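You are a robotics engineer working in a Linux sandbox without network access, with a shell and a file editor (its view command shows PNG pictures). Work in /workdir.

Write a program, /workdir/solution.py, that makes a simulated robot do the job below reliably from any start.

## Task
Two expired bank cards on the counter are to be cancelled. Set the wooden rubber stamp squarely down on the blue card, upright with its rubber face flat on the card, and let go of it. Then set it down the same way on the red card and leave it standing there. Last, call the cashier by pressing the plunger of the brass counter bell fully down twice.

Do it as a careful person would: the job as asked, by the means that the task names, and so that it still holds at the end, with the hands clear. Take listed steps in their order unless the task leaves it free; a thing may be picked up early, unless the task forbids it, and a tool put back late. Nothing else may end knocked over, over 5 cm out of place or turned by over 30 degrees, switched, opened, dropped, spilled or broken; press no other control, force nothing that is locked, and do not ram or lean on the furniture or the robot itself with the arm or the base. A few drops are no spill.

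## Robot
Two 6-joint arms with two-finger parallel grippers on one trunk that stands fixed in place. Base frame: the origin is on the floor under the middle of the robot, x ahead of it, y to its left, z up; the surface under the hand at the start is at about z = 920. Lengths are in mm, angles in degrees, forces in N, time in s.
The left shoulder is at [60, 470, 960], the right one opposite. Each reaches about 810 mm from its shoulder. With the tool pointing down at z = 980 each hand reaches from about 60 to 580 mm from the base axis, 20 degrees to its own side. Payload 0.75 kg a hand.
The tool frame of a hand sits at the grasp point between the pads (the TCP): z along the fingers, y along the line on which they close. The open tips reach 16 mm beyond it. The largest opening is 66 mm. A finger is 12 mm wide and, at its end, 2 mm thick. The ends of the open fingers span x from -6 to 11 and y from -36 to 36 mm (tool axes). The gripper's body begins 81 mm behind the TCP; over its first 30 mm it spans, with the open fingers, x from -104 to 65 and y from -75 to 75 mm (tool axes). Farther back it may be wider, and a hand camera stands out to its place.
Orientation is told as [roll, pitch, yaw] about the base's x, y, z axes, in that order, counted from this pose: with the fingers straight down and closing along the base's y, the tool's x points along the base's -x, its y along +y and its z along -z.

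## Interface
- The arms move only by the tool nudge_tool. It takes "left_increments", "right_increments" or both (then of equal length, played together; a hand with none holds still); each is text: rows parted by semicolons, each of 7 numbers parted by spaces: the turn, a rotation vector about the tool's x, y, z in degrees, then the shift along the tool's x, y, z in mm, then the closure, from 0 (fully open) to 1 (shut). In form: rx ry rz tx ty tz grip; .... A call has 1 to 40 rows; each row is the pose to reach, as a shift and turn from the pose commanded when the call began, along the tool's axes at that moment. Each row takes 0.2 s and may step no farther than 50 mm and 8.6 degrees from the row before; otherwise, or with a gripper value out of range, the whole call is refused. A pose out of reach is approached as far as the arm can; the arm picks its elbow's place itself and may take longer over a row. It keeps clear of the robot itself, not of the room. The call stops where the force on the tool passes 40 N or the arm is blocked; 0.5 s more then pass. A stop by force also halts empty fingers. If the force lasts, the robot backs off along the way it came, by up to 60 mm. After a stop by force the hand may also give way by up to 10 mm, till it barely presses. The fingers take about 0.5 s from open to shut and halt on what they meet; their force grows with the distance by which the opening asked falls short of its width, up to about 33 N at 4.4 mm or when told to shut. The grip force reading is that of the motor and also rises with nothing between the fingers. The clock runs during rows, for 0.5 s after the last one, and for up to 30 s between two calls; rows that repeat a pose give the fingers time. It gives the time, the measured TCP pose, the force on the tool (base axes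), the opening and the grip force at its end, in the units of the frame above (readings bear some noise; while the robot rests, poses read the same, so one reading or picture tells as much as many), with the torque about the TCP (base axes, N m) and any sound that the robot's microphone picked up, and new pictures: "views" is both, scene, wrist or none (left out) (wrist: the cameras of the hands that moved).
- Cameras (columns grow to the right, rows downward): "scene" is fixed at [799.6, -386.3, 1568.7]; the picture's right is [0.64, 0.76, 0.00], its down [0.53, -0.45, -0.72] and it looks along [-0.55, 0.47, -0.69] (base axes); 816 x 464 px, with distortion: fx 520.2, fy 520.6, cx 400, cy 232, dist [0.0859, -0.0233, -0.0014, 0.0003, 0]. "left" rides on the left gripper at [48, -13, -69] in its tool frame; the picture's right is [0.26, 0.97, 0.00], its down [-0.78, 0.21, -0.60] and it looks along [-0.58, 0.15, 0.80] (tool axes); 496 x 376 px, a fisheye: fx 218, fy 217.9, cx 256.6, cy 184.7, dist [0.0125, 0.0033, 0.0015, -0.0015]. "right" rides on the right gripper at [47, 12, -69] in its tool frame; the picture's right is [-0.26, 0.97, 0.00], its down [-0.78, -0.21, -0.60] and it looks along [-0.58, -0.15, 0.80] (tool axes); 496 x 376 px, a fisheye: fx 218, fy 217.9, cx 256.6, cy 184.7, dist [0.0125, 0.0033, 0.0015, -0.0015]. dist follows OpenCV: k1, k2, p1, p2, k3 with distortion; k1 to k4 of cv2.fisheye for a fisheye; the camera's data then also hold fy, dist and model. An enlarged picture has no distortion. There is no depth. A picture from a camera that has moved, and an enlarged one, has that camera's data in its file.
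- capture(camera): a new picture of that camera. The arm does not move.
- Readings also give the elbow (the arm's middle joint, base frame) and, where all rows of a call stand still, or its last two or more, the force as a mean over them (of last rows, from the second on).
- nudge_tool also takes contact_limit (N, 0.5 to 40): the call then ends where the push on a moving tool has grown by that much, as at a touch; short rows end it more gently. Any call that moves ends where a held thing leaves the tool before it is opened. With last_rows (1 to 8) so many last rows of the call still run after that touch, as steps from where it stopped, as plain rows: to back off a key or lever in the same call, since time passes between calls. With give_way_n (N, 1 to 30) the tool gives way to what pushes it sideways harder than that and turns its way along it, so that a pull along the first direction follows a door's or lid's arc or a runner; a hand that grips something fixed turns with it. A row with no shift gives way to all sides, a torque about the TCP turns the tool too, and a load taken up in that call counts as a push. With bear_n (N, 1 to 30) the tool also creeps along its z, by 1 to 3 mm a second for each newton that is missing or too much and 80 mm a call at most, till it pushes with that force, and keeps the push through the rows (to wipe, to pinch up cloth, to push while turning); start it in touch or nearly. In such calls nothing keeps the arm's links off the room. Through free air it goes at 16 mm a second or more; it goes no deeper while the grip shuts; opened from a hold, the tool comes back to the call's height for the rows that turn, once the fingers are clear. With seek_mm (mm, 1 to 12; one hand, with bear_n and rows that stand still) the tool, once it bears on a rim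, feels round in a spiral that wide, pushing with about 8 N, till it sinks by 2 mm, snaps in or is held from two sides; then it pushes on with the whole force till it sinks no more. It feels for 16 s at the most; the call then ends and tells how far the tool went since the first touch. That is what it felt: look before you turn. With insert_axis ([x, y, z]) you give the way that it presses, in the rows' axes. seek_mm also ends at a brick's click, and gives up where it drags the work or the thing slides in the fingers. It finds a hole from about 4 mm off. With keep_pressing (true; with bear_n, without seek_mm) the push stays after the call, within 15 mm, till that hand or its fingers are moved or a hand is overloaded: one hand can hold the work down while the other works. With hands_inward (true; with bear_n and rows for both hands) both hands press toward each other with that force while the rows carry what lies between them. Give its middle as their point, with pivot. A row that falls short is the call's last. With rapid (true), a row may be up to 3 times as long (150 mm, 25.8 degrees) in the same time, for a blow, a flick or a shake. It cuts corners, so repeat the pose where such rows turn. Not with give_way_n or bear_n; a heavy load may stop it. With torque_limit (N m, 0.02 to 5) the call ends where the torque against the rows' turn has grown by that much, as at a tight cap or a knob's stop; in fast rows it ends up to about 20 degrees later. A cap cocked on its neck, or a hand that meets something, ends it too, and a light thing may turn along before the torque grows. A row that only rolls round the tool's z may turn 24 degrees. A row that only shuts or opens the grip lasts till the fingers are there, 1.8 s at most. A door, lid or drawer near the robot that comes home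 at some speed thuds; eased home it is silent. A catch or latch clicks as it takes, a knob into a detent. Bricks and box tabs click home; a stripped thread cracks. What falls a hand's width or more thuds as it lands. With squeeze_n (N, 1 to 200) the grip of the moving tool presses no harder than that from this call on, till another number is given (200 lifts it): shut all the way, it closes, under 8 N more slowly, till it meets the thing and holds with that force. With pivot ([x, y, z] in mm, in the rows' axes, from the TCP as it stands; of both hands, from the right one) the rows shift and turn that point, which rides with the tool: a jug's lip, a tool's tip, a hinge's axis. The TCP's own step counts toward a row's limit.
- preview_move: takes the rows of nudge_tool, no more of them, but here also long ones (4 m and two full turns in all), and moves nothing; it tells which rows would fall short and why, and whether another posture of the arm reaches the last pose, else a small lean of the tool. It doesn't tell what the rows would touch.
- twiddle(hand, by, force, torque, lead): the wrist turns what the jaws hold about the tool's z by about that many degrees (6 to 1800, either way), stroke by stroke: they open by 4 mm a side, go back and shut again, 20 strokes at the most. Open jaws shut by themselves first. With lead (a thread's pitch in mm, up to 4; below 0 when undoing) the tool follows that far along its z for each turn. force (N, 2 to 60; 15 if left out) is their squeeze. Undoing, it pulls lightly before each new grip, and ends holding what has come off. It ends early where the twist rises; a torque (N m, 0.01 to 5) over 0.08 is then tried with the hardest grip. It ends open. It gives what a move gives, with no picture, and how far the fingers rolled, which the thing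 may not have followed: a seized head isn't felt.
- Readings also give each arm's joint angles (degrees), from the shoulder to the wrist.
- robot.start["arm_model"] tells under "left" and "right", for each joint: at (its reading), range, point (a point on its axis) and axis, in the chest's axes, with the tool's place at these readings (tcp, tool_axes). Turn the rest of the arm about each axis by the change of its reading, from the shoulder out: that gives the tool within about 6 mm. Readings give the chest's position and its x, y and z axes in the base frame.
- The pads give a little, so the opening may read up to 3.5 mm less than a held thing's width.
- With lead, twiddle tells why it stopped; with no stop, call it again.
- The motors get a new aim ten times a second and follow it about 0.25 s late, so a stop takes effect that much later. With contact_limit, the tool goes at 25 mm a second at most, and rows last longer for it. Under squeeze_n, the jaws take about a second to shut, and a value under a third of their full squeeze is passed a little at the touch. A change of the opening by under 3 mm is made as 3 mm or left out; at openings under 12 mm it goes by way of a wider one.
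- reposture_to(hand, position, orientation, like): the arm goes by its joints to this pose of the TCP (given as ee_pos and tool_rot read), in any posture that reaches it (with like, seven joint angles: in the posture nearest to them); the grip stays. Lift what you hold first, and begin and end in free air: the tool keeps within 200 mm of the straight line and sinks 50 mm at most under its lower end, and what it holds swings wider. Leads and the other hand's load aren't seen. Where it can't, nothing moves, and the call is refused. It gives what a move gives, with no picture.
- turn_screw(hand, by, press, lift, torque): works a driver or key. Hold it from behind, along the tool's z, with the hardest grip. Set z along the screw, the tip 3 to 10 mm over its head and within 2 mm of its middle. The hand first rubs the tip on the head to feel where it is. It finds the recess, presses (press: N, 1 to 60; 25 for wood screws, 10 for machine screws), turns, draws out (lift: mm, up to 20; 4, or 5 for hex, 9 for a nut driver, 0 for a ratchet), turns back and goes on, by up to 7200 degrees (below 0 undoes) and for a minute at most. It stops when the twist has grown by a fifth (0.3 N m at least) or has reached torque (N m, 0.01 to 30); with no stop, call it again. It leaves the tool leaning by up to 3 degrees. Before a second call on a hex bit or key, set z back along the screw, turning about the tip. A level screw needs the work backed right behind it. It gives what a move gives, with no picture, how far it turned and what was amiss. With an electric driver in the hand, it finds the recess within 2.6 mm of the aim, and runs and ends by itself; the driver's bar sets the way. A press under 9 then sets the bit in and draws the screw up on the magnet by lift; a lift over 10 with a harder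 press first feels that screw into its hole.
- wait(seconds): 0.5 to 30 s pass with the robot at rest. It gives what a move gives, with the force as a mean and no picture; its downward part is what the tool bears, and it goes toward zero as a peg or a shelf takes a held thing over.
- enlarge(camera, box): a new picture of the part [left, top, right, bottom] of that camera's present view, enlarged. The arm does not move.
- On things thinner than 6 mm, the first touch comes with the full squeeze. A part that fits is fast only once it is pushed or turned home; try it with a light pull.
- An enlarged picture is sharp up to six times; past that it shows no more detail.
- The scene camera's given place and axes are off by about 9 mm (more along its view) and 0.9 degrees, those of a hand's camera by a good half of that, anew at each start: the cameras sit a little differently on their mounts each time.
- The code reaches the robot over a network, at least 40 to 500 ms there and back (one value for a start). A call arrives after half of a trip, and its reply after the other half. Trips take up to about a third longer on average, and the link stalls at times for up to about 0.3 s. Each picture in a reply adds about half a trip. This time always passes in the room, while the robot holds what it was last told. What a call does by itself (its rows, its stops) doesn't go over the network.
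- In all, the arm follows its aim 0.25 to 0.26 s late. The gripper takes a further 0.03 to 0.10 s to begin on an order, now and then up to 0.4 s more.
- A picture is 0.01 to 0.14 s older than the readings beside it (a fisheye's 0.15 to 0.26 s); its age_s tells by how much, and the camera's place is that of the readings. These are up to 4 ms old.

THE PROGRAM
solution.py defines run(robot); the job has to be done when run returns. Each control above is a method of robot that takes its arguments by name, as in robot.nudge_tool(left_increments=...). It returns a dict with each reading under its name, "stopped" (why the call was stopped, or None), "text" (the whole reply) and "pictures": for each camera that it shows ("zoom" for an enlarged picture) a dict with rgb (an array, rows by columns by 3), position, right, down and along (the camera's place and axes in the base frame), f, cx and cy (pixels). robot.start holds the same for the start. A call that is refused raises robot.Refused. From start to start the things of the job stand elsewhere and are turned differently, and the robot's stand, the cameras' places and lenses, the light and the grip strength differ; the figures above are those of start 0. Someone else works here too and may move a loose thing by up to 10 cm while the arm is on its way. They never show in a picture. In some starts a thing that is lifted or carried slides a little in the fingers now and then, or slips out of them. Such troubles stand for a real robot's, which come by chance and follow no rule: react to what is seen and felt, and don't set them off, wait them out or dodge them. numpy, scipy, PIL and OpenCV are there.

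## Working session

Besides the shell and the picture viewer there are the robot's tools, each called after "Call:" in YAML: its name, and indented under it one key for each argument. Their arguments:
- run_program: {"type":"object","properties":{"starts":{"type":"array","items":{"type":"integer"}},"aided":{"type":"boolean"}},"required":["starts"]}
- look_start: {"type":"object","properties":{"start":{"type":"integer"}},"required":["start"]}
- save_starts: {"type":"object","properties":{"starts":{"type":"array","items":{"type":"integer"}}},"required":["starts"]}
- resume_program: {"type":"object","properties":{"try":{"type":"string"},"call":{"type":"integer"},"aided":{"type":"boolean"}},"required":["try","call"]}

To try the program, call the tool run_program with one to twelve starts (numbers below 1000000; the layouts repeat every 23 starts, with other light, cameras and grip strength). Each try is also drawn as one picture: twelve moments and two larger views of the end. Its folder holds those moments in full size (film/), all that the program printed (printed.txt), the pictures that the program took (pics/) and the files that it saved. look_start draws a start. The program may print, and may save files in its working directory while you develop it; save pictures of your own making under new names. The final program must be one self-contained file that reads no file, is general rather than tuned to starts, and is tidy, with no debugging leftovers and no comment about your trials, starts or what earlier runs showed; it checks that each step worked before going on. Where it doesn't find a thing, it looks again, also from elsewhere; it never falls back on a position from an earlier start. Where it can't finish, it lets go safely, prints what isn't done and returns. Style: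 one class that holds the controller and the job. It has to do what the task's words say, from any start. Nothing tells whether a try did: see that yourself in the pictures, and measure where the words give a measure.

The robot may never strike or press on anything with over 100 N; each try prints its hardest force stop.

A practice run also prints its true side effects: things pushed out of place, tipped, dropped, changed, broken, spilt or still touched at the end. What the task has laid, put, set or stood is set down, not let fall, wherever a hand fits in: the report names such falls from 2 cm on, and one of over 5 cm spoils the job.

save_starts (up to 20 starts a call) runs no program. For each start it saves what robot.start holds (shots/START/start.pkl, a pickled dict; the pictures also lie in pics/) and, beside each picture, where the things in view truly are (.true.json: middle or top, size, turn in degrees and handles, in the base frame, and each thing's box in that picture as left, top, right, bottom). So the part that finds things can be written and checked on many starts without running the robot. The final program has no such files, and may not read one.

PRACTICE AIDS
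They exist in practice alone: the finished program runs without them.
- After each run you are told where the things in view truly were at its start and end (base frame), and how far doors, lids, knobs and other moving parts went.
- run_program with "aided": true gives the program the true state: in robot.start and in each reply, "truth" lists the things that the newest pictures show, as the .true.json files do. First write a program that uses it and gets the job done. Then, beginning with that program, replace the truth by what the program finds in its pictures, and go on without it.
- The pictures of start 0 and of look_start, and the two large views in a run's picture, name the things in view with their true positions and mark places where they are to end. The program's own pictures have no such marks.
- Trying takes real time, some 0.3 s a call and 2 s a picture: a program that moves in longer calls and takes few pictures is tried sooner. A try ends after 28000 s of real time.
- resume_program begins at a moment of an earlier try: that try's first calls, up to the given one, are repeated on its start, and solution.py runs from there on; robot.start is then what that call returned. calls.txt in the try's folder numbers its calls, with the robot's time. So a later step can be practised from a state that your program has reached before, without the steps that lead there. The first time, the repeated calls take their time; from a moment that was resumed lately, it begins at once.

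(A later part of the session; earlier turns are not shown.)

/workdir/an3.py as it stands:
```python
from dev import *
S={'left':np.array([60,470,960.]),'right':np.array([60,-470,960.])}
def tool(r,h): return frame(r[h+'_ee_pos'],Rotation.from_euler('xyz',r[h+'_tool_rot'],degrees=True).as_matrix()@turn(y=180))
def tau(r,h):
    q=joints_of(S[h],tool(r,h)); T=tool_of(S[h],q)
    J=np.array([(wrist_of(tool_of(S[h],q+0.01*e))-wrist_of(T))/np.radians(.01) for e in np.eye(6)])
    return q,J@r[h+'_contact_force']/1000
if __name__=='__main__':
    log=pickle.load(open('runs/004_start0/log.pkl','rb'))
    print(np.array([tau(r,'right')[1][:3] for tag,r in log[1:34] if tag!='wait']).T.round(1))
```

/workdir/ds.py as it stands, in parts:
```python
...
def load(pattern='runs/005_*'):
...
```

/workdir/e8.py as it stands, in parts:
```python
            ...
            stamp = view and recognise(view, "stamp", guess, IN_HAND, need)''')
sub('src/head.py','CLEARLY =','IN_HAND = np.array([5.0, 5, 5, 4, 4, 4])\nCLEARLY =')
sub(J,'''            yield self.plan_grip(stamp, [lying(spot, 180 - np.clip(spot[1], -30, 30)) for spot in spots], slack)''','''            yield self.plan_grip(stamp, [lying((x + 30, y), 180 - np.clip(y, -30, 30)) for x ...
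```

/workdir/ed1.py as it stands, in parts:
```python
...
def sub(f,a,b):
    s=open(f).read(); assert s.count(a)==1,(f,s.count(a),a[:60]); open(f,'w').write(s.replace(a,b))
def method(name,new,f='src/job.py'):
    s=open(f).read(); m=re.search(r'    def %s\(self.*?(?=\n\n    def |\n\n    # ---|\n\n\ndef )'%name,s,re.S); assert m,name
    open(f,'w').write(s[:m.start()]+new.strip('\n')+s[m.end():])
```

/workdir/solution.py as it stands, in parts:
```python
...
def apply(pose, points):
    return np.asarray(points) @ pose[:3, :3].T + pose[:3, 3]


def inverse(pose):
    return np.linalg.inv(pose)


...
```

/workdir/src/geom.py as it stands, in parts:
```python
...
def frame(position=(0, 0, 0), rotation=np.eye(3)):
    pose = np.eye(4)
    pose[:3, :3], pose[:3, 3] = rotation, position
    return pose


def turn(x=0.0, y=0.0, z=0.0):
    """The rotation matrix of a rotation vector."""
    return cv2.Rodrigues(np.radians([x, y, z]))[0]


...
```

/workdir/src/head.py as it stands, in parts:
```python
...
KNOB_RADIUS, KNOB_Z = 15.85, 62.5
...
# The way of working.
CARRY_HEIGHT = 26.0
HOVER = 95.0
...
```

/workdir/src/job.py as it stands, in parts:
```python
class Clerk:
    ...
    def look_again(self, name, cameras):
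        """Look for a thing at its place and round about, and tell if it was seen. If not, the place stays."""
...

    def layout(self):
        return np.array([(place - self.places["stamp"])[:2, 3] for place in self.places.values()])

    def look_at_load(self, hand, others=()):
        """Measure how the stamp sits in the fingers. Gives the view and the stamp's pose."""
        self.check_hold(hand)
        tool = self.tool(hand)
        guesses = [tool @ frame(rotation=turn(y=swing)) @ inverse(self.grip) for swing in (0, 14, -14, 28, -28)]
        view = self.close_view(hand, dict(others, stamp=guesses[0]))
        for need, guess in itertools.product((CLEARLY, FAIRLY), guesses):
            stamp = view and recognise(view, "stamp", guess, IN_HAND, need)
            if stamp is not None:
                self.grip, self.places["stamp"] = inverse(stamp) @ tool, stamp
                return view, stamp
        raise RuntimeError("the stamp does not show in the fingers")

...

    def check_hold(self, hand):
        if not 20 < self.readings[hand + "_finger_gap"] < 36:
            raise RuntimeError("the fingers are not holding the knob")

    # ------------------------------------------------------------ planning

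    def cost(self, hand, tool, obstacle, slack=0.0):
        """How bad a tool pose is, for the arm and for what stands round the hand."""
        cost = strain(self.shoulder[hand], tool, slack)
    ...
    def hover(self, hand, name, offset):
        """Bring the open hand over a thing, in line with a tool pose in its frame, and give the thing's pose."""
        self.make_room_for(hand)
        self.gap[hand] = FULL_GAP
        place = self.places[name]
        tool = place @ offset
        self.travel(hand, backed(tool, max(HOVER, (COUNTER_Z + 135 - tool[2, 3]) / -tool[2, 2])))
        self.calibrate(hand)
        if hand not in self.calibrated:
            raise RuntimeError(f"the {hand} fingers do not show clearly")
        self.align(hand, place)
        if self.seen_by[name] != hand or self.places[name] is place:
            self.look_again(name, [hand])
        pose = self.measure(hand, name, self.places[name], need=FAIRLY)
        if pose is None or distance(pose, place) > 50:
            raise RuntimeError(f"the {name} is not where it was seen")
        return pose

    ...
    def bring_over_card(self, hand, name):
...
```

```bash
cd /workdir && sed -n 416,620p src/job.py
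```

```text
    def carry(self, hand, goals):
        """Take the held stamp to above the easiest of the goals, and give that one."""
        self.look_again("bell", ["scene", hand])
        lift = CARRY_HEIGHT + self.picked_at[2, 3] - at_rest(self.picked_at)[2, 3]
        _, path, goal = self.route(hand, self.grip, self.tool(hand) @ inverse(self.grip), goals, lift)
        if path is None:
            raise RuntimeError("there is no way to carry the stamp with this grip")
        self.follow(hand, path)
        self.check_hold(hand)
        return goal

    def stamp_over_card(self, hand, name, card, doubt, need):
        """The poses of the held stamp and of a card, from one picture; the card's is None if it doesn't show."""
        view, stamp = self.look_at_load(hand, {name: card})
        return stamp, recognise(view, name, card, doubt, need, stamp)

    def bring_over_card(self, hand, name):
        for _ in range(3):
            cards, shifts = both_ways(self.places[name]), self.standoffs(hand)
            goal = self.carry(hand, [card @ shift for card in cards for shift in shifts])
            card = min(cards, key=lambda card: np.linalg.norm(difference(card, goal)))
            stamp, card = self.stamp_over_card(hand, name, card, ROUGH, CLEARLY)
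            if card is not None:
                return stamp, card
            if not self.look_again(name, [hand]):
                self.look_again(name, ["scene"])
        raise RuntimeError(f"the {name} is not where it was seen")

    def lower_on_card(self, hand, name):
        """Square the stamp up just above a card, then lower it till it is seen to stand flat."""
        stamp, card = self.bring_over_card(hand, name)
        landing = False
        for attempt in range(12):
            on_card = inverse(card) @ stamp
            aside, height, tilt = np.hypot(*on_card[:2, 3]), on_card[2, 3], tilt_of(on_card)
            if landing and aside < 7:
                sunk = self.push_down(hand, np.clip(height + 2, 3, 8))
                if height - sunk < 1 and sunk < 2 and tilt < 4:
                    return card
            else:
                landing = height < 16 and max(aside, tilt, abs(yaw_of(on_card))) < 2.5 + 0.4 * attempt
                tool = card @ frame([0, 0, -1 if landing else 9]) @ self.grip
                self.move(hand, within_reach(self.shoulder[hand], tool, 1), 5, landing)
            stamp, card = self.stamp_over_card(hand, name, card, CLOSE, BARELY)
            if card is None:
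                self.move(hand, shifted(self.tool(hand), [0, 0, 15]))
                (stamp, card), landing = self.bring_over_card(hand, name), False
        raise RuntimeError(f"the stamp does not come to stand on the {name}")

    def lower_on_counter(self, hand):
        """Level the stamp where it is, and lower it till the counter stops it."""
        stamp = self.tool(hand) @ inverse(self.grip)
        floor = self.picked_at[2, 3] - at_rest(self.picked_at)[2, 3]
        self.move(hand, shifted(at_rest(stamp), [0, 0, floor + 2]) @ self.grip, 5, True)
        held_back = 0.0
        for _ in range(8):
            held_back += 3 - self.push_down(hand, 3)
            if held_back > 6:
                break

    def let_go(self, hand):
        gap = self.readings[hand + "_finger_gap"]
        self.set_fingers(hand, np.minimum(gap + np.array([0, 4, 8, 16, 30, 66, 66]), FULL_GAP))
        self.grip = None
        self.back_off(hand)

    def set_down(self, hand, goal):
        self.carry(hand, [goal])
        self.look_at_load(hand)
        self.lower_on_counter(hand)
        self.let_go(hand)

    def check_on_card(self, hand, name, card):
        view = self.close_view(hand, {"stamp": card, name: card})
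        stamp = view and recognise(view, "stamp", card, ROUGH, FAIRLY)
        card = None if stamp is None else recognise(view, name, stamp, CLOSE, FAIRLY, stamp)
        if card is None:
            raise RuntimeError(f"the stamp is not seen on the {name}")
        self.note("stamp", stamp, hand)
        self.note(name, card, hand)
        on_card = inverse(card) @ stamp
        if tilt_of(on_card) > 10 or (np.abs(apply(on_card, FACE_POINTS)[:, :2]) > CARD_HALF - 3).any():
            raise RuntimeError(f"the stamp does not stand squarely on the {name}")

    def check_left_standing(self):
        """Put the red card back on the list if the stamp is seen to be off it."""
        pair = ("stamp", "red card")
        seen = [self.look_again(name, ["scene"]) for name in pair]
        if all(name in self.places for name in pair):
            if distance(*(self.places[name] for name in pair)) > (14 if all(seen) else 45):
                self.to_do.insert(0, "red card")
                raise RuntimeError("the stamp no longer stands on the red card")

    def press(self, hand, top):
        """Press the plunger from the tool pose that touches it, till it has rung and sinks no more."""
        clicks, firm = self.clicks, False
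        try:
            self.move(hand, shifted(top, [0, 0, -PLUNGER_TRAVEL]), 5, True)
            for _ in range(5):
                stalled = self.push_down(hand, 7) < 1.5
                beyond = top[2, 3] - self.tool(hand)[2, 3] - PLUNGER_TRAVEL
                if beyond > 7 or stalled and self.clicks > clicks:
                    break
            firm = stalled and abs(beyond) < 3
        finally:
            rung = firm or self.clicks > clicks
            self.presses += int(rung)
        self.move(hand, shifted(self.tool(hand), [0, 0, PLUNGER_TRAVEL + 15]), 8)
        if not rung:
            raise RuntimeError("the bell did not ring")

    # ------------------------------------------------------------ the job

    def stamp_card(self, name):
        """Set the stamp on a card; by way of the bare counter if it is lying or one grip won't do."""
        for _ in range(7):
            hand, grip, goal = self.plan_move(self.places[name])
            direct = distance(goal, self.places[name]) == 0
            planned = self.effort(hand, grip, self.places["stamp"], [goal])
            stamp = self.hover(hand, "stamp", grip)
            for other in (name, "bell"):
                self.look_again(other, ["scene", hand])
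            goals = both_ways(self.places[name]) if direct else [goal]
            if self.effort(hand, grip, self.places["stamp"], goals) > 2 * planned + 6:
                continue
            self.pick_up(hand, stamp, grip)
            if direct:
                card = self.lower_on_card(hand, name)
                self.let_go(hand)
                self.check_on_card(hand, name, card)
                return
            self.set_down(hand, goal)
            if not self.look_again("stamp", [hand, "scene"]):
                raise RuntimeError("the stamp is not where it was set down")
        raise RuntimeError(f"the stamp does not get to the {name}")

    def ring_bell(self):
        hand, touch = self.plan_press()
        bell = self.hover(hand, "bell", touch)
        if not self.presses:
            self.check_left_standing()
        self.set_fingers(hand, [40, 20, 0, 0])
        while self.presses < 2:
            bell = self.line_up(hand, "bell", bell, shifted(touch, [0, 0, 15]), 2.5)
            self.press(hand, bell @ touch)

    def withdraw(self):
        """Put back what is held, and park both hands with open fingers."""
        for hand in sorted(SIDE, key=lambda hand: self.tool(hand)[2, 3]):
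            if self.holds(hand) and self.attempt(self.look_at_load, hand):
                self.attempt(self.set_down, hand, at_rest(self.picked_at))
            if self.holds(hand):
                self.attempt(self.lower_on_counter, hand)
                self.let_go(hand)
            self.park(hand)
            if self.gap[hand] < FULL_GAP:
                self.set_fingers(hand, [FULL_GAP] * 3)
        self.grip = None

    def attempt(self, action, *arguments):
        """Run an action and tell whether it went through."""
        try:
            action(*arguments)
        except (RuntimeError, self.robot.Refused) as trouble:
            print(f"Setback: {trouble}")
            return False
        return True

    def next_step(self, afresh):
        name = self.to_do[0]
        needed = {name} if name == "bell" else {name, "stamp"}
        if afresh or needed - set(self.places):
            self.withdraw()
            self.survey(needed)
        if name == "bell":
            self.ring_bell()
        else:
            self.stamp_card(name)
        self.to_do.remove(name)
        if not self.to_do:
            self.withdraw()
            self.check_left_standing()

    def work(self):
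        for hand in SIDE:
            self.calibrate(hand)
        setbacks, went_well = 0, False
        while self.to_do and setbacks < 8:
            went_well = self.attempt(self.next_step, not went_well)
            setbacks += not went_well
        for _ in range(3):
            if self.attempt(self.withdraw):
                break
        for name in self.to_do:
            print(f"Not done: ringing the bell twice (rung {self.presses} times)" if name == "bell"
                  else f"Not done: stamping the {name}")


def run(robot):
    Clerk(robot).work()
```

```bash
cd /workdir && cat src/geom.py src/kin.py; cat build.sh; cat ed1.py
```

```text
# ---------------------------------------------------------------- geometry

def unit(v):
    return v / np.maximum(np.linalg.norm(v, axis=-1, keepdims=True), 1e-9)


def frame(position=(0, 0, 0), rotation=np.eye(3)):
    pose = np.eye(4)
    pose[:3, :3], pose[:3, 3] = rotation, position
    return pose


def turn(x=0.0, y=0.0, z=0.0):
    """The rotation matrix of a rotation vector."""
    return cv2.Rodrigues(np.radians([x, y, z]))[0]


def turn_of(rotation):
    return Rotation.from_matrix(rotation).as_rotvec(degrees=True)


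def apply(pose, points):
    return np.asarray(points) @ pose[:3, :3].T + pose[:3, 3]


def inverse(pose):
    return np.linalg.inv(pose)


def shifted(pose, shift):
    return frame(shift) @ pose


def difference(pose, other):
    """The shift and the turn, in base axes, that lead from other to pose."""
    return np.r_[pose[:3, 3] - other[:3, 3], turn_of(pose[:3, :3] @ other[:3, :3].T)]


def changed(pose, change):
    return frame(pose[:3, 3] + change[:3], turn(*change[3:]) @ pose[:3, :3])


def yaw_of(pose):
    return np.degrees(np.arctan2(pose[1, 0], pose[0, 0]))


def tilt_of(pose):
    return np.degrees(np.arccos(np.clip(pose[2, 2], -1, 1)))


def upright(pose):
    return tilt_of(pose) < 45


def wrapped(angle, period=360.0):
    return (angle + period / 2) % period - period / 2


def on_counter(xy, yaw=0.0):
    return frame([xy[0], xy[1], COUNTER_Z], turn(z=yaw))


def lying(xy, heading):
    """The stamp on its side, with the knob toward the heading."""
    return on_counter(xy, heading) @ frame([0, 0, BLOCK_HALF[1]], np.eye(3)[[2, 0, 1]])


def at_rest(pose):
    """The pose on the counter that comes nearest to a measured one."""
    if upright(pose):
        return on_counter(pose[:2, 3], yaw_of(pose))
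    return lying(pose[:2, 3], np.degrees(np.arctan2(pose[1, 2], pose[0, 2])))


def both_ways(pose):
    return [pose, pose @ frame(rotation=turn(z=180))]


def distance(pose, other):
    """How far two poses are apart, seen from above."""
    return np.linalg.norm(pose[:2, 3] - other[:2, 3])


# ---------------------------------------------------------------- the arms

def tool_rotation(heading, lean):
    """Fingers down, then leaned so that they point toward the heading."""
    return turn(z=heading) @ turn(y=180 - lean)


def tool_on(height, heading, lean, point):
    """The tool's pose, in a thing's frame, that puts a point of the hand on the thing's axis."""
    return frame([0, 0, height], tool_rotation(heading, lean)) @ frame(np.negative(point))


def backed(tool, way):
    return tool @ frame([0, 0, -way])


def wrist_of(tool):
    return tool[:3, 3] - WRIST_TO_TCP * tool[:3, 2]


def joints_of(shoulder, tool):
    """Waist, rise of the upper arm, bend of the elbow, and the wrist's roll, pitch and spin."""
    wrist = wrist_of(tool) - shoulder
    span = np.clip(np.linalg.norm(wrist), 50, UPPER_ARM + FOREARM - 4)
    at_shoulder, at_wrist = (np.arccos((near ** 2 + span ** 2 - far ** 2) / (2 * near * span))
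                             for near, far in ((UPPER_ARM, FOREARM), (FOREARM, UPPER_ARM)))
    waist, rise, bend = np.degrees([np.arctan2(wrist[1], wrist[0]),
                                    np.arcsin(unit(wrist)[2]) + at_shoulder, at_shoulder + at_wrist])
    m = (turn(z=waist) @ turn(y=bend - rise)).T @ tool[:3, :3] @ turn(y=-90)
    return np.r_[waist, rise, bend, np.degrees([np.arctan2(m[1, 0], -m[2, 0]), np.arccos(np.clip(m[0, 0], -1, 1)),
                                                np.arctan2(m[0, 1], m[0, 2])])]


def tool_of(shoulder, joints):
    waist, rise, bend, roll, pitch, spin = joints
    upper = turn(z=waist) @ turn(y=-rise)
    fore = upper @ turn(y=bend)
    wrist = frame(shoulder + UPPER_ARM * upper[:, 0] + FOREARM * fore[:, 0],
                  fore @ turn(x=roll) @ turn(y=pitch) @ turn(x=spin) @ turn(y=90))
    return backed(wrist, -WRIST_TO_TCP)


def strain(shoulder, tool, slack=0.0):
    """How awkward a tool pose is for the arm; infinite where it is not to be used."""
    span = np.linalg.norm(wrist_of(tool) - shoulder)
    if not 250 < span < REACH + 19 * slack:
        return np.inf
    roll, pitch, spin = joints_of(shoulder, tool)[3:]
    if max(abs(roll) - 80, 25 - pitch, pitch - 108, abs(spin) - 150) > 10 * slack:
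        return np.inf
    return (max(span - 515, 0) / 20) ** 2 + (roll / 30) ** 2 + (spin / 80) ** 2 + (max(45 - pitch, 0) / 15) ** 2


def within_reach(shoulder, tool, slack=0.0):
    """The pose, drawn in toward the shoulder as far as the arm needs."""
    wrist = wrist_of(tool) - shoulder
    excess = np.hypot(*wrist[:2]) - np.sqrt((REACH + 8 + 16 * slack) ** 2 - wrist[2] ** 2)
    return shifted(tool, np.r_[-unit(wrist[:2]) * max(excess, 0), 0])


def usual_lag(joints, ways):
    """By how much the soft joints trail their aim: by weight, and by friction the way they last went."""
    load = np.cos(np.radians(joints[1]))
    sag = np.array([0, 0.23 + 1.05 * load, 0.3, 0, -0.8, 0])
    return sag + ways * np.array([0.12, 0.92 + 0.43 * load, 0.45, 0.18, 0.27, 0.15])


def eased(rows):
    """Shares of a way that takes so many rows at full speed, slow at both ends."""
    count = int(np.pi / 2 * rows) + 1
    return (1 - np.cos(np.pi * np.arange(1, count + 1) / count)) / 2


def in_rows(poses):
    """The poses after the first, with more put in where a step is too long for a row."""
    for start, end in zip(poses, poses[1:]):
        change = difference(end, start)
        count = int(max(np.linalg.norm(change[:3]) / 45, np.linalg.norm(change[3:]) / 8)) + 1
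        yield from (changed(start, change * (i + 1) / count) for i in range(count))

cd /workdir; cat src/{head,geom,vis,kin,job}.py > solution.py
[ "$1" = dev ] && cat src/devtail.py $2 >> solution.py; python3 -m py_compile solution.py
import re
def sub(f,a,b):
    s=open(f).read(); assert s.count(a)==1,(f,s.count(a),a[:60]); open(f,'w').write(s.replace(a,b))
def method(name,new,f='src/job.py'):
    s=open(f).read(); m=re.search(r'    def %s\(self.*?(?=\n\n    def |\n\n    # ---|\n\n\ndef )'%name,s,re.S); assert m,name
    open(f,'w').write(s[:m.start()]+new.strip('\n')+s[m.end():])
```

```bash
cd /workdir && cat src/vis.py
```

```text
# ---------------------------------------------------------------- outlines
# An outline is an array of rows: a point, the edge's direction there, the part.

def ring(radius, z, count):
    angle = np.linspace(0, 2 * np.pi, count, endpoint=False)
    cos, sin, zero = np.cos(angle), np.sin(angle), np.zeros(count)
    return np.c_[radius * cos, radius * sin, zero + z, -sin, cos, zero]


def line(start, end, spacing=3.0):
    count = max(1, int(np.linalg.norm(end - start) / spacing))
    points = start + np.outer((np.arange(count) + 0.5) / count, end - start)
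    return np.c_[points, np.tile(unit(end - start), (count, 1))]


def in_stamp(points, margin):
    radial, z = np.hypot(points[..., 0], points[..., 1]), points[..., 2]
    beyond = np.abs(points - [0, 0, BLOCK_Z]) - (BLOCK_HALF - BLOCK_ROUNDING)
    block = np.linalg.norm(np.maximum(beyond, 0), axis=-1) < BLOCK_ROUNDING + margin
    neck = radial < np.interp(z, NECK[:, 1], NECK[:, 0], left=-99, right=-99) + margin
    knob = (np.hypot(radial, z - KNOB_Z) < KNOB_RADIUS + margin) & (z < CAP_Z + margin)
    return block | neck | knob


def in_bell(points, margin):
    radial, z = np.hypot(points[..., 0], points[..., 1]), points[..., 2]
    base = radial < np.interp(z, BELL_RINGS[:, 1], BELL_RINGS[:, 0], right=-99) + margin
    dome = np.hypot(radial, z - DOME_Z) < DOME_RADIUS + margin
    head = (radial < PLUNGER_RADIUS + margin) & (np.abs(z - PLUNGER_TOP + 2) < 2 + margin)
    return base | dome | head


def in_sight(points, eye, solid, margin=-0.3):
    steps = np.r_[1:10:1.5, 12:120:4][:, None, None]
    return ~solid(points + steps * unit(eye - points), margin).any(axis=0)


def block_outline(eye):
    """The contour of a box with rounded edges."""
    inner, axes, pieces = BLOCK_HALF - BLOCK_ROUNDING, np.eye(3), []
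    for axis, signs in itertools.product(range(3), itertools.product((-1, 1), repeat=2)):
        outward = np.insert(signs, axis, 0)
        middle = outward * inner + [0, 0, BLOCK_Z]
        normal = unit(np.cross(axes[axis], eye - middle))
        normal *= np.sign(normal @ outward)
        if (normal * outward >= 0).all():
            middle = middle + BLOCK_ROUNDING * normal
            pieces.append(line(middle - inner * axes[axis], middle + inner * axes[axis]))
    return np.vstack(pieces)


def ball_outline(eye, radius, z, low, high):
    """The contour of a ball on the z axis, between two heights."""
    sight = eye - [0, 0, z]
    sine = radius / np.linalg.norm(sight)
    across = unit(np.cross(sight, [0.01, 0, 1]))
    axes = np.array([across, np.cross(unit(sight), across), unit(sight)])
    rows = ring(radius * np.sqrt(max(1 - sine ** 2, 0)), radius * sine, 32)
    rows = np.c_[rows[:, :3] @ axes + [0, 0, z], rows[:, 3:] @ axes]
    return rows[(rows[:, 2] > low) & (rows[:, 2] < high)]


def handle_outline(eye):
    """The rims of the knob's cap and of the neck's foot, and the contours of knob and neck."""
    pieces = [ring(CAP_RADIUS, CAP_Z, 32), ring(*NECK[0], 16),
              ball_outline(eye, KNOB_RADIUS, KNOB_Z, NECK[-1, 1], CAP_Z)]
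    for (r0, z0), (r1, z1) in zip(NECK, NECK[1:]):
        cosine = (r0 + (r1 - r0) / (z1 - z0) * (eye[2] - z0)) / max(np.hypot(*eye[:2]), 1)
        for side in (-1, 1) if abs(cosine) < 0.9 else ():
            angle = np.arctan2(eye[1], eye[0]) + side * np.arccos(cosine)
            out = np.array([np.cos(angle), np.sin(angle), 0])
            pieces.append(line(r0 * out + [0, 0, z0], r1 * out + [0, 0, z1], 4.0))
    return np.vstack(pieces)


def dome_outline(eye):
    """The contours of the bell's foot and dome, and the rim between them."""
    foot, rim = (ring(radius, z, 40) for radius, z in BELL_RINGS)
    foot[foot[:, :2] @ eye[:2] > BELL_RINGS[0, 0] ** 2, 2] = 0
    return np.vstack([foot, rim, ball_outline(eye, DOME_RADIUS, DOME_Z, BELL_RINGS[1, 1], PLUNGER_TOP)])


def outline(kind, eye):
    """The edges of a thing that show from eye, all in the thing's own frame."""
    if kind == "stamp":
        parts, solid = [block_outline(eye), handle_outline(eye)], in_stamp
    elif kind == "bell":
        parts, solid = [dome_outline(eye), ring(PLUNGER_RADIUS, PLUNGER_TOP, 32)], in_bell
    elif kind == "fingers":
        finger = np.vstack([line(*FINGER_CORNERS[list(ends)]) for ends in FINGER_EDGES])
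        parts, solid = [finger, finger * [1, -1, 1, 1, -1, 1]], None
    else:
        corners = np.array([[1, 1, 0], [-1, 1, 0], [-1, -1, 0], [1, -1, 0]]) * np.r_[CARD_HALF, 0]
        sides = [line(corners[i - 1], corners[i]) for i in range(4)]
        parts, solid = [np.vstack(sides[0::2]), np.vstack(sides[1::2])], None
    rows = np.vstack([np.c_[part, np.full(len(part), i)] for i, part in enumerate(parts)])
    return rows[in_sight(rows[:, :3], eye, solid)] if solid else rows


# ---------------------------------------------------------------- pictures

def camera_pose(picture):
    axes = np.c_[picture["right"], picture["down"], picture["along"]]
    return frame(picture["position"], turn(*turn_of(axes)))


def lens(picture):
    """The camera matrix, the distortion and the OpenCV module that handles them."""
    matrix = np.array([[picture["f"], 0, picture["cx"]],
                       [0, picture.get("fy", picture["f"]), picture["cy"]], [0, 0, 1]])
    module = cv2.fisheye if picture.get("model") == "fisheye" else cv2
    return matrix, np.array(picture.get("dist", np.zeros(4)), float), module


def pixels_of(picture, local_points):
    matrix, dist, module = lens(picture)
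    points = np.array(local_points, float).reshape(-1, 1, 3)
    points[..., 2] = np.maximum(points[..., 2], 1.0)
    return module.projectPoints(points, np.zeros(3), np.zeros(3), matrix, dist)[0][:, 0]


def rays_of(picture, pixels):
    matrix, dist, module = lens(picture)
    flat = module.undistortPoints(np.array(pixels, float).reshape(-1, 1, 2), matrix, dist)[:, 0]
    return unit(np.c_[flat, np.ones(len(flat))])


def chart(local_points, f):
    """Stereographic picture coordinates, which serve for every kind of lens."""
    rays = unit(local_points)
    return 2 * f * rays[..., :2] / (1 + rays[..., 2:])


def edge_keys(spots, ahead):
    """Place and direction of edges as points whose distance tells how alike they are."""
    angle = 2 * np.arctan2(*(ahead - spots).T[::-1])
    return np.c_[spots, 10 * np.cos(angle), 10 * np.sin(angle)]


def make_view(picture, pose):
    """A picture with its camera's pose and its colour edges, found to a part of a pixel."""
    lab = cv2.cvtColor(picture["rgb"].astype(np.float32) / 255, cv2.COLOR_RGB2Lab)
    smooth = cv2.GaussianBlur(lab, (0, 0), 1.0)
    gx, gy = (cv2.Sobel(smooth, cv2.CV_32F, *order, scale=1 / 8) for order in ((1, 0), (0, 1)))
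    xx, yy, xy = (gx * gx).sum(2), (gy * gy).sum(2), (gx * gy).sum(2)
    strength = np.sqrt(np.hypot(xx - yy, 2 * xy))
    angle = 0.5 * np.arctan2(*(cv2.GaussianBlur(m, (0, 0), 1.0) for m in (2 * xy, xx - yy)))
    nx, ny = np.cos(angle), np.sin(angle)
    row, column = np.indices(strength.shape, dtype=np.float32)
    before, after, *flanks = (cv2.remap(strength, column + s * nx, row + s * ny, cv2.INTER_LINEAR)
                              for s in (-1, 1, -3, 3))
    grain = cv2.blur(np.minimum(np.abs(strength - cv2.medianBlur(strength, 5)), 0.6), (25, 25))
    peak = (strength > before) & (strength >= after)
    peak &= strength - np.minimum(*flanks) > np.maximum(6 * grain, 0.6)
    peak &= np.hypot(column - picture["cx"], row - picture["cy"]) < (
        1.1 * picture["f"] if picture.get("model") == "fisheye" else np.inf)
    peak[:2] = peak[-2:] = peak[:, :2] = peak[:, -2:] = False
    peak[0, 0] = not peak.any()
    offset = 0.5 * (after - before)[peak] / np.maximum((2 * strength - before - after)[peak], 1e-6)
    normal = np.c_[nx[peak], ny[peak]]
    pixels = np.c_[column[peak], row[peak]] + np.clip(offset, -1, 1)[:, None] * normal
    rays, ahead = rays_of(picture, pixels), rays_of(picture, pixels + normal[:, ::-1] * [-1, 1])
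    keys = edge_keys(chart(rays, picture["f"]), chart(ahead, picture["f"]))
    return dict(picture, pose=pose, lab=smooth, rays=rays, ahead=ahead, tree=cKDTree(keys))


def search(view, kind, area, rests, count=4):
    """Likely poses of a thing on the counter: its outline slides over the edges, seen from above.

    area holds two corners; rests are the ways the thing may lie, as poses at the origin.
    """
    eye, bins, step = view["pose"][:3, 3] - [0, 0, COUNTER_Z], 12, 2.0

    def dropped(rays):
        return eye[:2] + rays[:, :2] * eye[2] / np.maximum(-rays[:, 2:], 1e-3)

    def direction(rays, ahead):
        along = dropped(ahead) - dropped(rays)
        return np.arctan2(along[:, 1], along[:, 0]) * bins / np.pi

    corners = area + [[-55], [55]]
    corners = np.r_[corners, eye[:2] + (corners - eye[:2]) * eye[2] / max(eye[2] - 78, eye[2] / 2)]
    origin, size = corners.min(0), np.ceil(np.ptp(corners, axis=0)).astype(int)
    rays, ahead = (view[key] @ view["pose"][:3, :3].T for key in ("rays", "ahead"))
    cells, angles = np.rint(dropped(rays) - origin).astype(int), direction(rays, ahead)
    within = ((cells > 5) & (cells < size - 6)).all(1)
    nearness = np.empty((bins, *size), np.float32)
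    for k in range(bins):
        blank = np.ones(size, np.uint8)
        blank[tuple(cells[within & (np.abs(wrapped(angles - k, bins)) < 1.1)].T)] = 0
        nearness[k] = np.exp(-0.5 * (np.minimum(cv2.distanceTransform(blank, cv2.DIST_L2, 3), 20) / 2.0) ** 2)
        nearness[k] -= 0.7 * cv2.blur(nearness[k], (41, 41))

    xs, ys = (np.arange(low, high, step) for low, high in area.T)
    scores = np.zeros((len(rests), len(xs), len(ys)), np.float32)
    tiles = [np.array_split(np.arange(len(v)), int(np.ptp(v) / (0.45 * eye[2])) + 1) for v in (xs, ys)]
    for (k, rest), i, j in itertools.product(enumerate(rests), *tiles):
        middle = np.array([xs[i].mean(), ys[j].mean(), 0])
        pose = shifted(rest, middle)
        edges = outline(kind, apply(inverse(pose), eye))[::2]
        rays = apply(pose, edges[:, :3]) - eye
        which = np.rint(direction(rays, rays + edges[:, 3:6] @ pose[:3, :3].T)).astype(int) % bins
        spot, gain = dropped(rays) - origin, eye[2] / np.maximum(-rays[:, 2:], 1)
        u, v = (np.clip(np.rint(spot[:, [a]] + gain * (grid - middle[a])), 0, size[a] - 1).astype(int)
                for a, grid in enumerate((xs[i], ys[j])))
        scores[k, i[0]:i[-1] + 1, j[0]:j[-1] + 1] = nearness[
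            which[:, None, None], u[:, :, None], v[:, None, :]].mean(0)

    best, poses = scores.max(0), []
    for _ in range(count):
        i, j = np.unravel_index(best.argmax(), best.shape)
        poses.append(shifted(rests[scores[:, i, j].argmax()], [xs[i], ys[j], COUNTER_Z]))
        best[max(i - 3, 0):i + 4, max(j - 3, 0):j + 4] = -1
    return poses


def shown(view, points, stamp=None):
    """Which points lie within a view and are not hidden by the stamp at the given pose."""
    pixels = pixels_of(view, apply(inverse(view["pose"]), points))
    within = ((pixels > 2) & (pixels < np.subtract(view["rgb"].shape[1::-1], 3))).all(1)
    if stamp is None:
        return within
    return within & in_sight(apply(inverse(stamp), points), (inverse(stamp) @ view["pose"])[:3, 3], in_stamp, 1.5)


def seen_outline(view, kind, pose, stamp=None):
    edges = outline(kind, (inverse(pose) @ view["pose"])[:3, 3])
    return edges[shown(view, apply(pose, edges[:, :3]), stamp)] if len(edges) else edges


def outline_keys(view, edges, pose):
    local = inverse(view["pose"]) @ pose
    return edge_keys(*(chart(apply(local, edges[:, :3] + step * edges[:, 3:6]), view["f"]) for step in (0, 0.1)))


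def fit(view, kind, pose, guess, doubt, stamp=None):
    """Draw a thing's outline from a pose onto the nearest edges, mindful of the guess.

    Gives the new pose and, for each of the outline's two parts, the share that lies on edges.
    """
    f, to_camera, prior = view["f"], inverse(view["pose"]), 1 / np.square(doubt)
    pixels_per_mm = f / np.linalg.norm((to_camera @ guess)[:3, 3])
    for width in (2.5, 1.5, 0.8, 0.4, 0.2):
        width = max(width * pixels_per_mm, 0.8)
        edges = seen_outline(view, kind, pose, stamp)
        if len(edges) < 10:
            return guess, np.zeros(2)
        for _ in range(3):
            points, keys = apply(pose, edges[:, :3]), outline_keys(view, edges, pose)
            apart = view["tree"].data[view["tree"].query(keys)[1]] - keys
            angle = np.arctan2(keys[:, 3], keys[:, 2]) / 2
            normal = np.c_[-np.sin(angle), np.cos(angle)]
            miss = (apart[:, :2] * normal).sum(1)
            alike = (np.hypot(*apart[:, 2:].T) < 7) & (np.hypot(*apart[:, :2].T) < np.abs(miss) + 1 + width)
            weight = alike / (1 + (miss / width) ** 2) ** 2 / max(width, 1.5) ** 2
            slope = np.stack([((chart(apply(to_camera, points + 0.1 * axis), f) - keys[:, :2]) * normal).sum(1)
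                              for axis in np.eye(3)], axis=1) / 0.1
            slope = np.c_[slope, np.radians(np.cross(points - pose[:3, 3], slope))]
            pose = changed(pose, np.linalg.solve(slope.T * weight @ slope + np.diag(prior),
                                                 slope.T * weight @ miss - prior * difference(pose, guess)))
    hit = alike & (np.abs(miss) < max(1.0, 0.5 * pixels_per_mm))
    return pose, np.array([hit[edges[:, 6] == part].sum() / max((edges[:, 6] == part).sum(), 20)
                           for part in (0, 1)])


def locate(view, kind, guess, doubt, stamp=None):
    """The best fit near a guess that may be off by doubt (three shifts, three turns)."""
    edges = seen_outline(view, kind, guess, stamp)
    if len(edges) < 10:
        return guess, np.zeros(2)
    edges = edges[::len(edges) // 50 + 1]
    changes = np.random.default_rng(0).normal(size=(1200, 6)) * doubt
    turns = Rotation.from_rotvec(changes[:, 3:], degrees=True).as_matrix()
    poses = [frame(guess[:3, 3] + shift, m @ guess[:3, :3]) for shift, m in zip(changes[:, :3], turns)]
    limit = 5 + 3 * view["f"] / np.linalg.norm(guess[:3, 3] - view["pose"][:3, 3])
    apart = view["tree"].query([outline_keys(view, edges, pose) for pose in poses], distance_upper_bound=limit)[0]
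    likely = [guess] + [poses[i] for i in np.minimum(apart, limit).sum(1).argsort()[:6]]
    return max((fit(view, kind, pose, guess, doubt, stamp) for pose in likely),
               key=lambda found: found[1].sum() - 0.004 * np.square(difference(found[0], guess) / doubt).sum())


def card_shown(view, pose, stamp=None):
    """Which card the colours at a pose tell of: "pale" where glare hides them, None for no card."""
    spots = itertools.product(np.linspace(-0.9, 0.9, 16), np.linspace(-0.85, 0.85, 10), [0])
    points = apply(pose, np.array(list(spots)) * np.r_[CARD_HALF, 0])
    points = points[shown(view, points, stamp)]
    if len(points) < 10:
        return None
    column, row = np.rint(pixels_of(view, apply(inverse(view["pose"]), points))).astype(int).T
    red, yellow = np.percentile(view["lab"][row, column, 1], 85), np.percentile(view["lab"][row, column, 2], 15)
    if red > 25 and -0.7 * red < yellow < 0.8 * red:
        return "red card"
    if yellow < -max(12, red):
        return "blue card"
    return "pale" if yellow < 18 else None


def recognise(view, name, guess, doubt, need, stamp=None):
    """A thing's pose if enough of its outline shows near the guess, else None.

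    A card whose colour is lost in glare has to show more of it.
    """
    pose, shares = locate(view, KIND[name], guess, doubt, stamp)
    colour = card_shown(view, pose, stamp) if name in OTHER_CARD else name
    each, both = np.add(need, {name: 0, "pale": 0.25}.get(colour, np.inf))
    return pose if shares.min() > each and shares.sum() > both else None
```

```bash
cd /workdir && cat > e9.py <<'EOF'
from ed1 import *
J='src/job.py'
sub(J,'''    def layout(self):
        return np.array([(place - self.places["stamp"])[:2, 3] for place in self.places.values()])

''','')
sub(J,'''        if self.seen_by[name] != hand or self.places[name] is place:
            self.look_again(name, [hand])
''','''        self.look_again(name, [hand])
''')
sub(J,'''    def bring_over_card(self, hand, name):
''','''    def bring_over_card(self, hand, name):
        """Carry the stamp to where the hand's camera sees both it and a card, and give their poses."""
        self.look_again(name, ["scene"])
''')
sub(J,'''                self.grip, self.places["stamp"] = inverse(stamp) @ tool, stamp
''','''                self.grip, self.places["stamp"] = inverse(stamp) @ tool, stamp
                self.check_hold(hand)
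''')
method('check_hold','''
    def check_hold(self, hand):
        if not 20 < self.readings[hand + "_finger_gap"] < 36:
            raise RuntimeError("the fingers are not holding the knob")
        across, _, along = apply(inverse(self.grip), [0, 0, KNOB_Z])
        if not -8 < across < 15 or along > 14:
            raise RuntimeError("the knob is slipping from the fingers")
''')
sub(J,'(14 if all(seen) else 45)','(20 if all(seen) else 45)')
sub('src/head.py','CARRY_HEIGHT = 26.0','CARRY_HEIGHT = 30.0')
EOF
python3 e9.py && bash build.sh dev && cat src/devtail.py && cat sm.py && awk 'length>120' solution.py | wc -l; python3 -m pyflakes solution.py 2>&1 | head
```

```text
# ---- development harness
import pickle, time, traceback, sys
LOG = []
class Spy:
    def __init__(self, robot): self.r = robot; self.start = robot.start; self.Refused = robot.Refused
    def __getattr__(self, n):
        def call(**k):
            f = sys._getframe(1); st = []
            while f and f.f_code.co_name != 'work': st.append(f.f_code.co_name); f = f.f_back
            r = getattr(self.r, n)(**k); LOG.append(('call', n, k, r, st)); return r
        return call
_locate = locate
def locate(view, kind, guess, doubt, stamp=None):
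    r = _locate(view, kind, guess, doubt, stamp); LOG.append(('locate', kind, guess, doubt, stamp, r, view['pose'])); return r
class Dev(Clerk):
    def follow(self, hand, path, touching=False):
        a, t = self.aim[hand], self.tool(hand)
        try: super().follow(hand, path, touching)
        finally: LOG.append(('follow', hand, t, a, path[-1], self.tool(hand), self.aim[hand], touching))
    def attempt(self, action, *a):
        try: action(*a)
        except (RuntimeError, self.robot.Refused) as e:
            print('Setback:', str(e)[:120]); LOG.append(('setback', str(e))); return False
        return True
#HOOK
def run(robot):
    LOG.clear(); LOG.append(('start', robot.start))
    try: Dev(Spy(robot)).work()
    finally: pickle.dump(LOG, open('log.pkl', 'wb'))
from tr import *
for d in sorted(sum((glob.glob(f'runs/{a}_*') for a in sys.argv[1:]),[]),key=lambda d:(d[:8],int(d.split('start')[1]))):
    log=pickle.load(open(d+'/log.pkl','rb')); C=[e for e in log if e[0]=='call']; N=[e for e in C if e[1]=='nudge_tool']
    T={};moved=[];rel=[];tilt=0;cards=[];low=[];hands=''
    for i,e in enumerate([('call','',{},log[0][1],[])]+C):
        for t in e[3].get('truth',[]):
            n=t['name']
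            if n=='bank card': n='card'+str(min(range(2),key=lambda k:np.linalg.norm(np.subtract(T['card%d'%k]['centre'],t['centre'])) if 'card%d'%k in T else 60))
            elif n not in('rubber stamp','counter bell','bell plunger'): continue
            if n in T and n!='bell plunger' and np.linalg.norm(np.subtract(T[n]['centre'],t['centre']))>5 and not(n=='rubber stamp' and {'carry','pick_up','lower_on_card','lower_on_counter'}&set(e[4]) and 'line_up' not in e[4]): moved.append((i,n[-5:],round(np.linalg.norm(np.subtract(T[n]['centre'],t['centre'])))))
            T[n]=t
        s=T.get('rubber stamp')
        if s: tilt=max(tilt,s['tilt'])
        if e[1]=='nudge_tool' and 'carry' in e[4] and s: hands+=' h%d'%(s['centre'][2]-959)
        if {'set_fingers','let_go'}<=set(e[4]) and s:
            k=min((k for k in T if k[:4]=='card'),key=lambda k:np.linalg.norm(np.subtract(T[k]['centre'],s['centre']))); c=T[k]
            rel.append(f"{list(e[2])[0][0]}{'BR'[int(k[4])]}{np.linalg.norm(np.subtract(c['centre'],s['centre'])[:2]):.0f}/{wrapped(c['yaw']-s['yaw'],180):.0f}°")
        if 'press' in e[4]: low.append(str(round(978-T['bell plunger']['centre'][2]) if 'bell plunger' in T else '')+('c' if e[3].get('heard') else ''))
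    L=[e for e in log if e[0]=='locate']; bad=sum(e[5][1].sum()<1.25 for e in L)
    print(d.split('start')[1],f"{N[-1][3]['time_s']:.0f}s",len(C),' '.join(rel),hands,'tilt',tilt,'bell',','.join(low),'look',sum('survey' in e[4] and 'park' not in e[4] for e in N),'weak',bad,moved or '',[e[1][:60] for e in log if e[0]=='setback'] or '')
1
python3.13: No module named pyflakes
```

```bash
cd /workdir && cat > kn.py <<'EOF'
from tr import *
X=[]
for d in sorted(sum((glob.glob(f'runs/{a}_*') for a in sys.argv[1:]),[])):
    try: log=pickle.load(open(d+'/log.pkl','rb'))
    except Exception as ex: continue
    R=dict(log[0][1]); last=None; hand=None
    for e in log:
        if e[0]=='call':
            last=e
            if e[1]=='nudge_tool': R.update(e[3])
            if e[1]=='enlarge': hand=e[2]['camera']
        if e[0]=='locate' and e[1]=='stamp' and last and 'look_at_load' in last[4] and e[5][1].sum()>1.25:
            rot=Rotation.from_euler('xyz',R[hand+'_tool_rot'],degrees=True).as_matrix()@turn(y=180)
            tool=frame(R[hand+'_ee_pos'],rot)
            X.append(apply(inverse(tool)@e[5][0],[0,0,KNOB_Z]))
X=np.array(X); print(len(X),X.min(0).round(1),X.max(0).round(1),X.mean(0).round(1))
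EOF
python3 kn.py 008 009 010 011; ls runs | cut -c1-3 | uniq -c
```

```text
354 [-1.8 -1.4 -7.4] [8.0 1.2 9.5] [ 2.8  0.0 -2.7]
      1 003
      1 004
     10 005
      2 006
     12 007
     12 008
      6 009
     10 010
      8 011
```

```bash
cd /workdir && bash build.sh && awk 'length>120' solution.py | wc -l && python3 - <<'EOF'
import ast,re
s=open('/workdir/solution.py').read(); t=ast.parse(s)
names=[]
for n in ast.walk(t):
    if isinstance(n,ast.FunctionDef): names.append(n.name)
for n in t.body:
    if isinstance(n,ast.Assign):
        for x in ast.walk(n.targets[0]):
            if isinstance(x,ast.Name): names.append(x.id)
print([n for n in names if len(re.findall(r'\b'+n+r'\b',s))<2])
print([a for a in set(re.findall(r'self\.(\w+)',s)) if len(re.findall(r'\b'+a+r'\b',s))<2])
EOF
wc -l solution.py
```

```text
0
['run', '__init__']
[]
1148 solution.py
```

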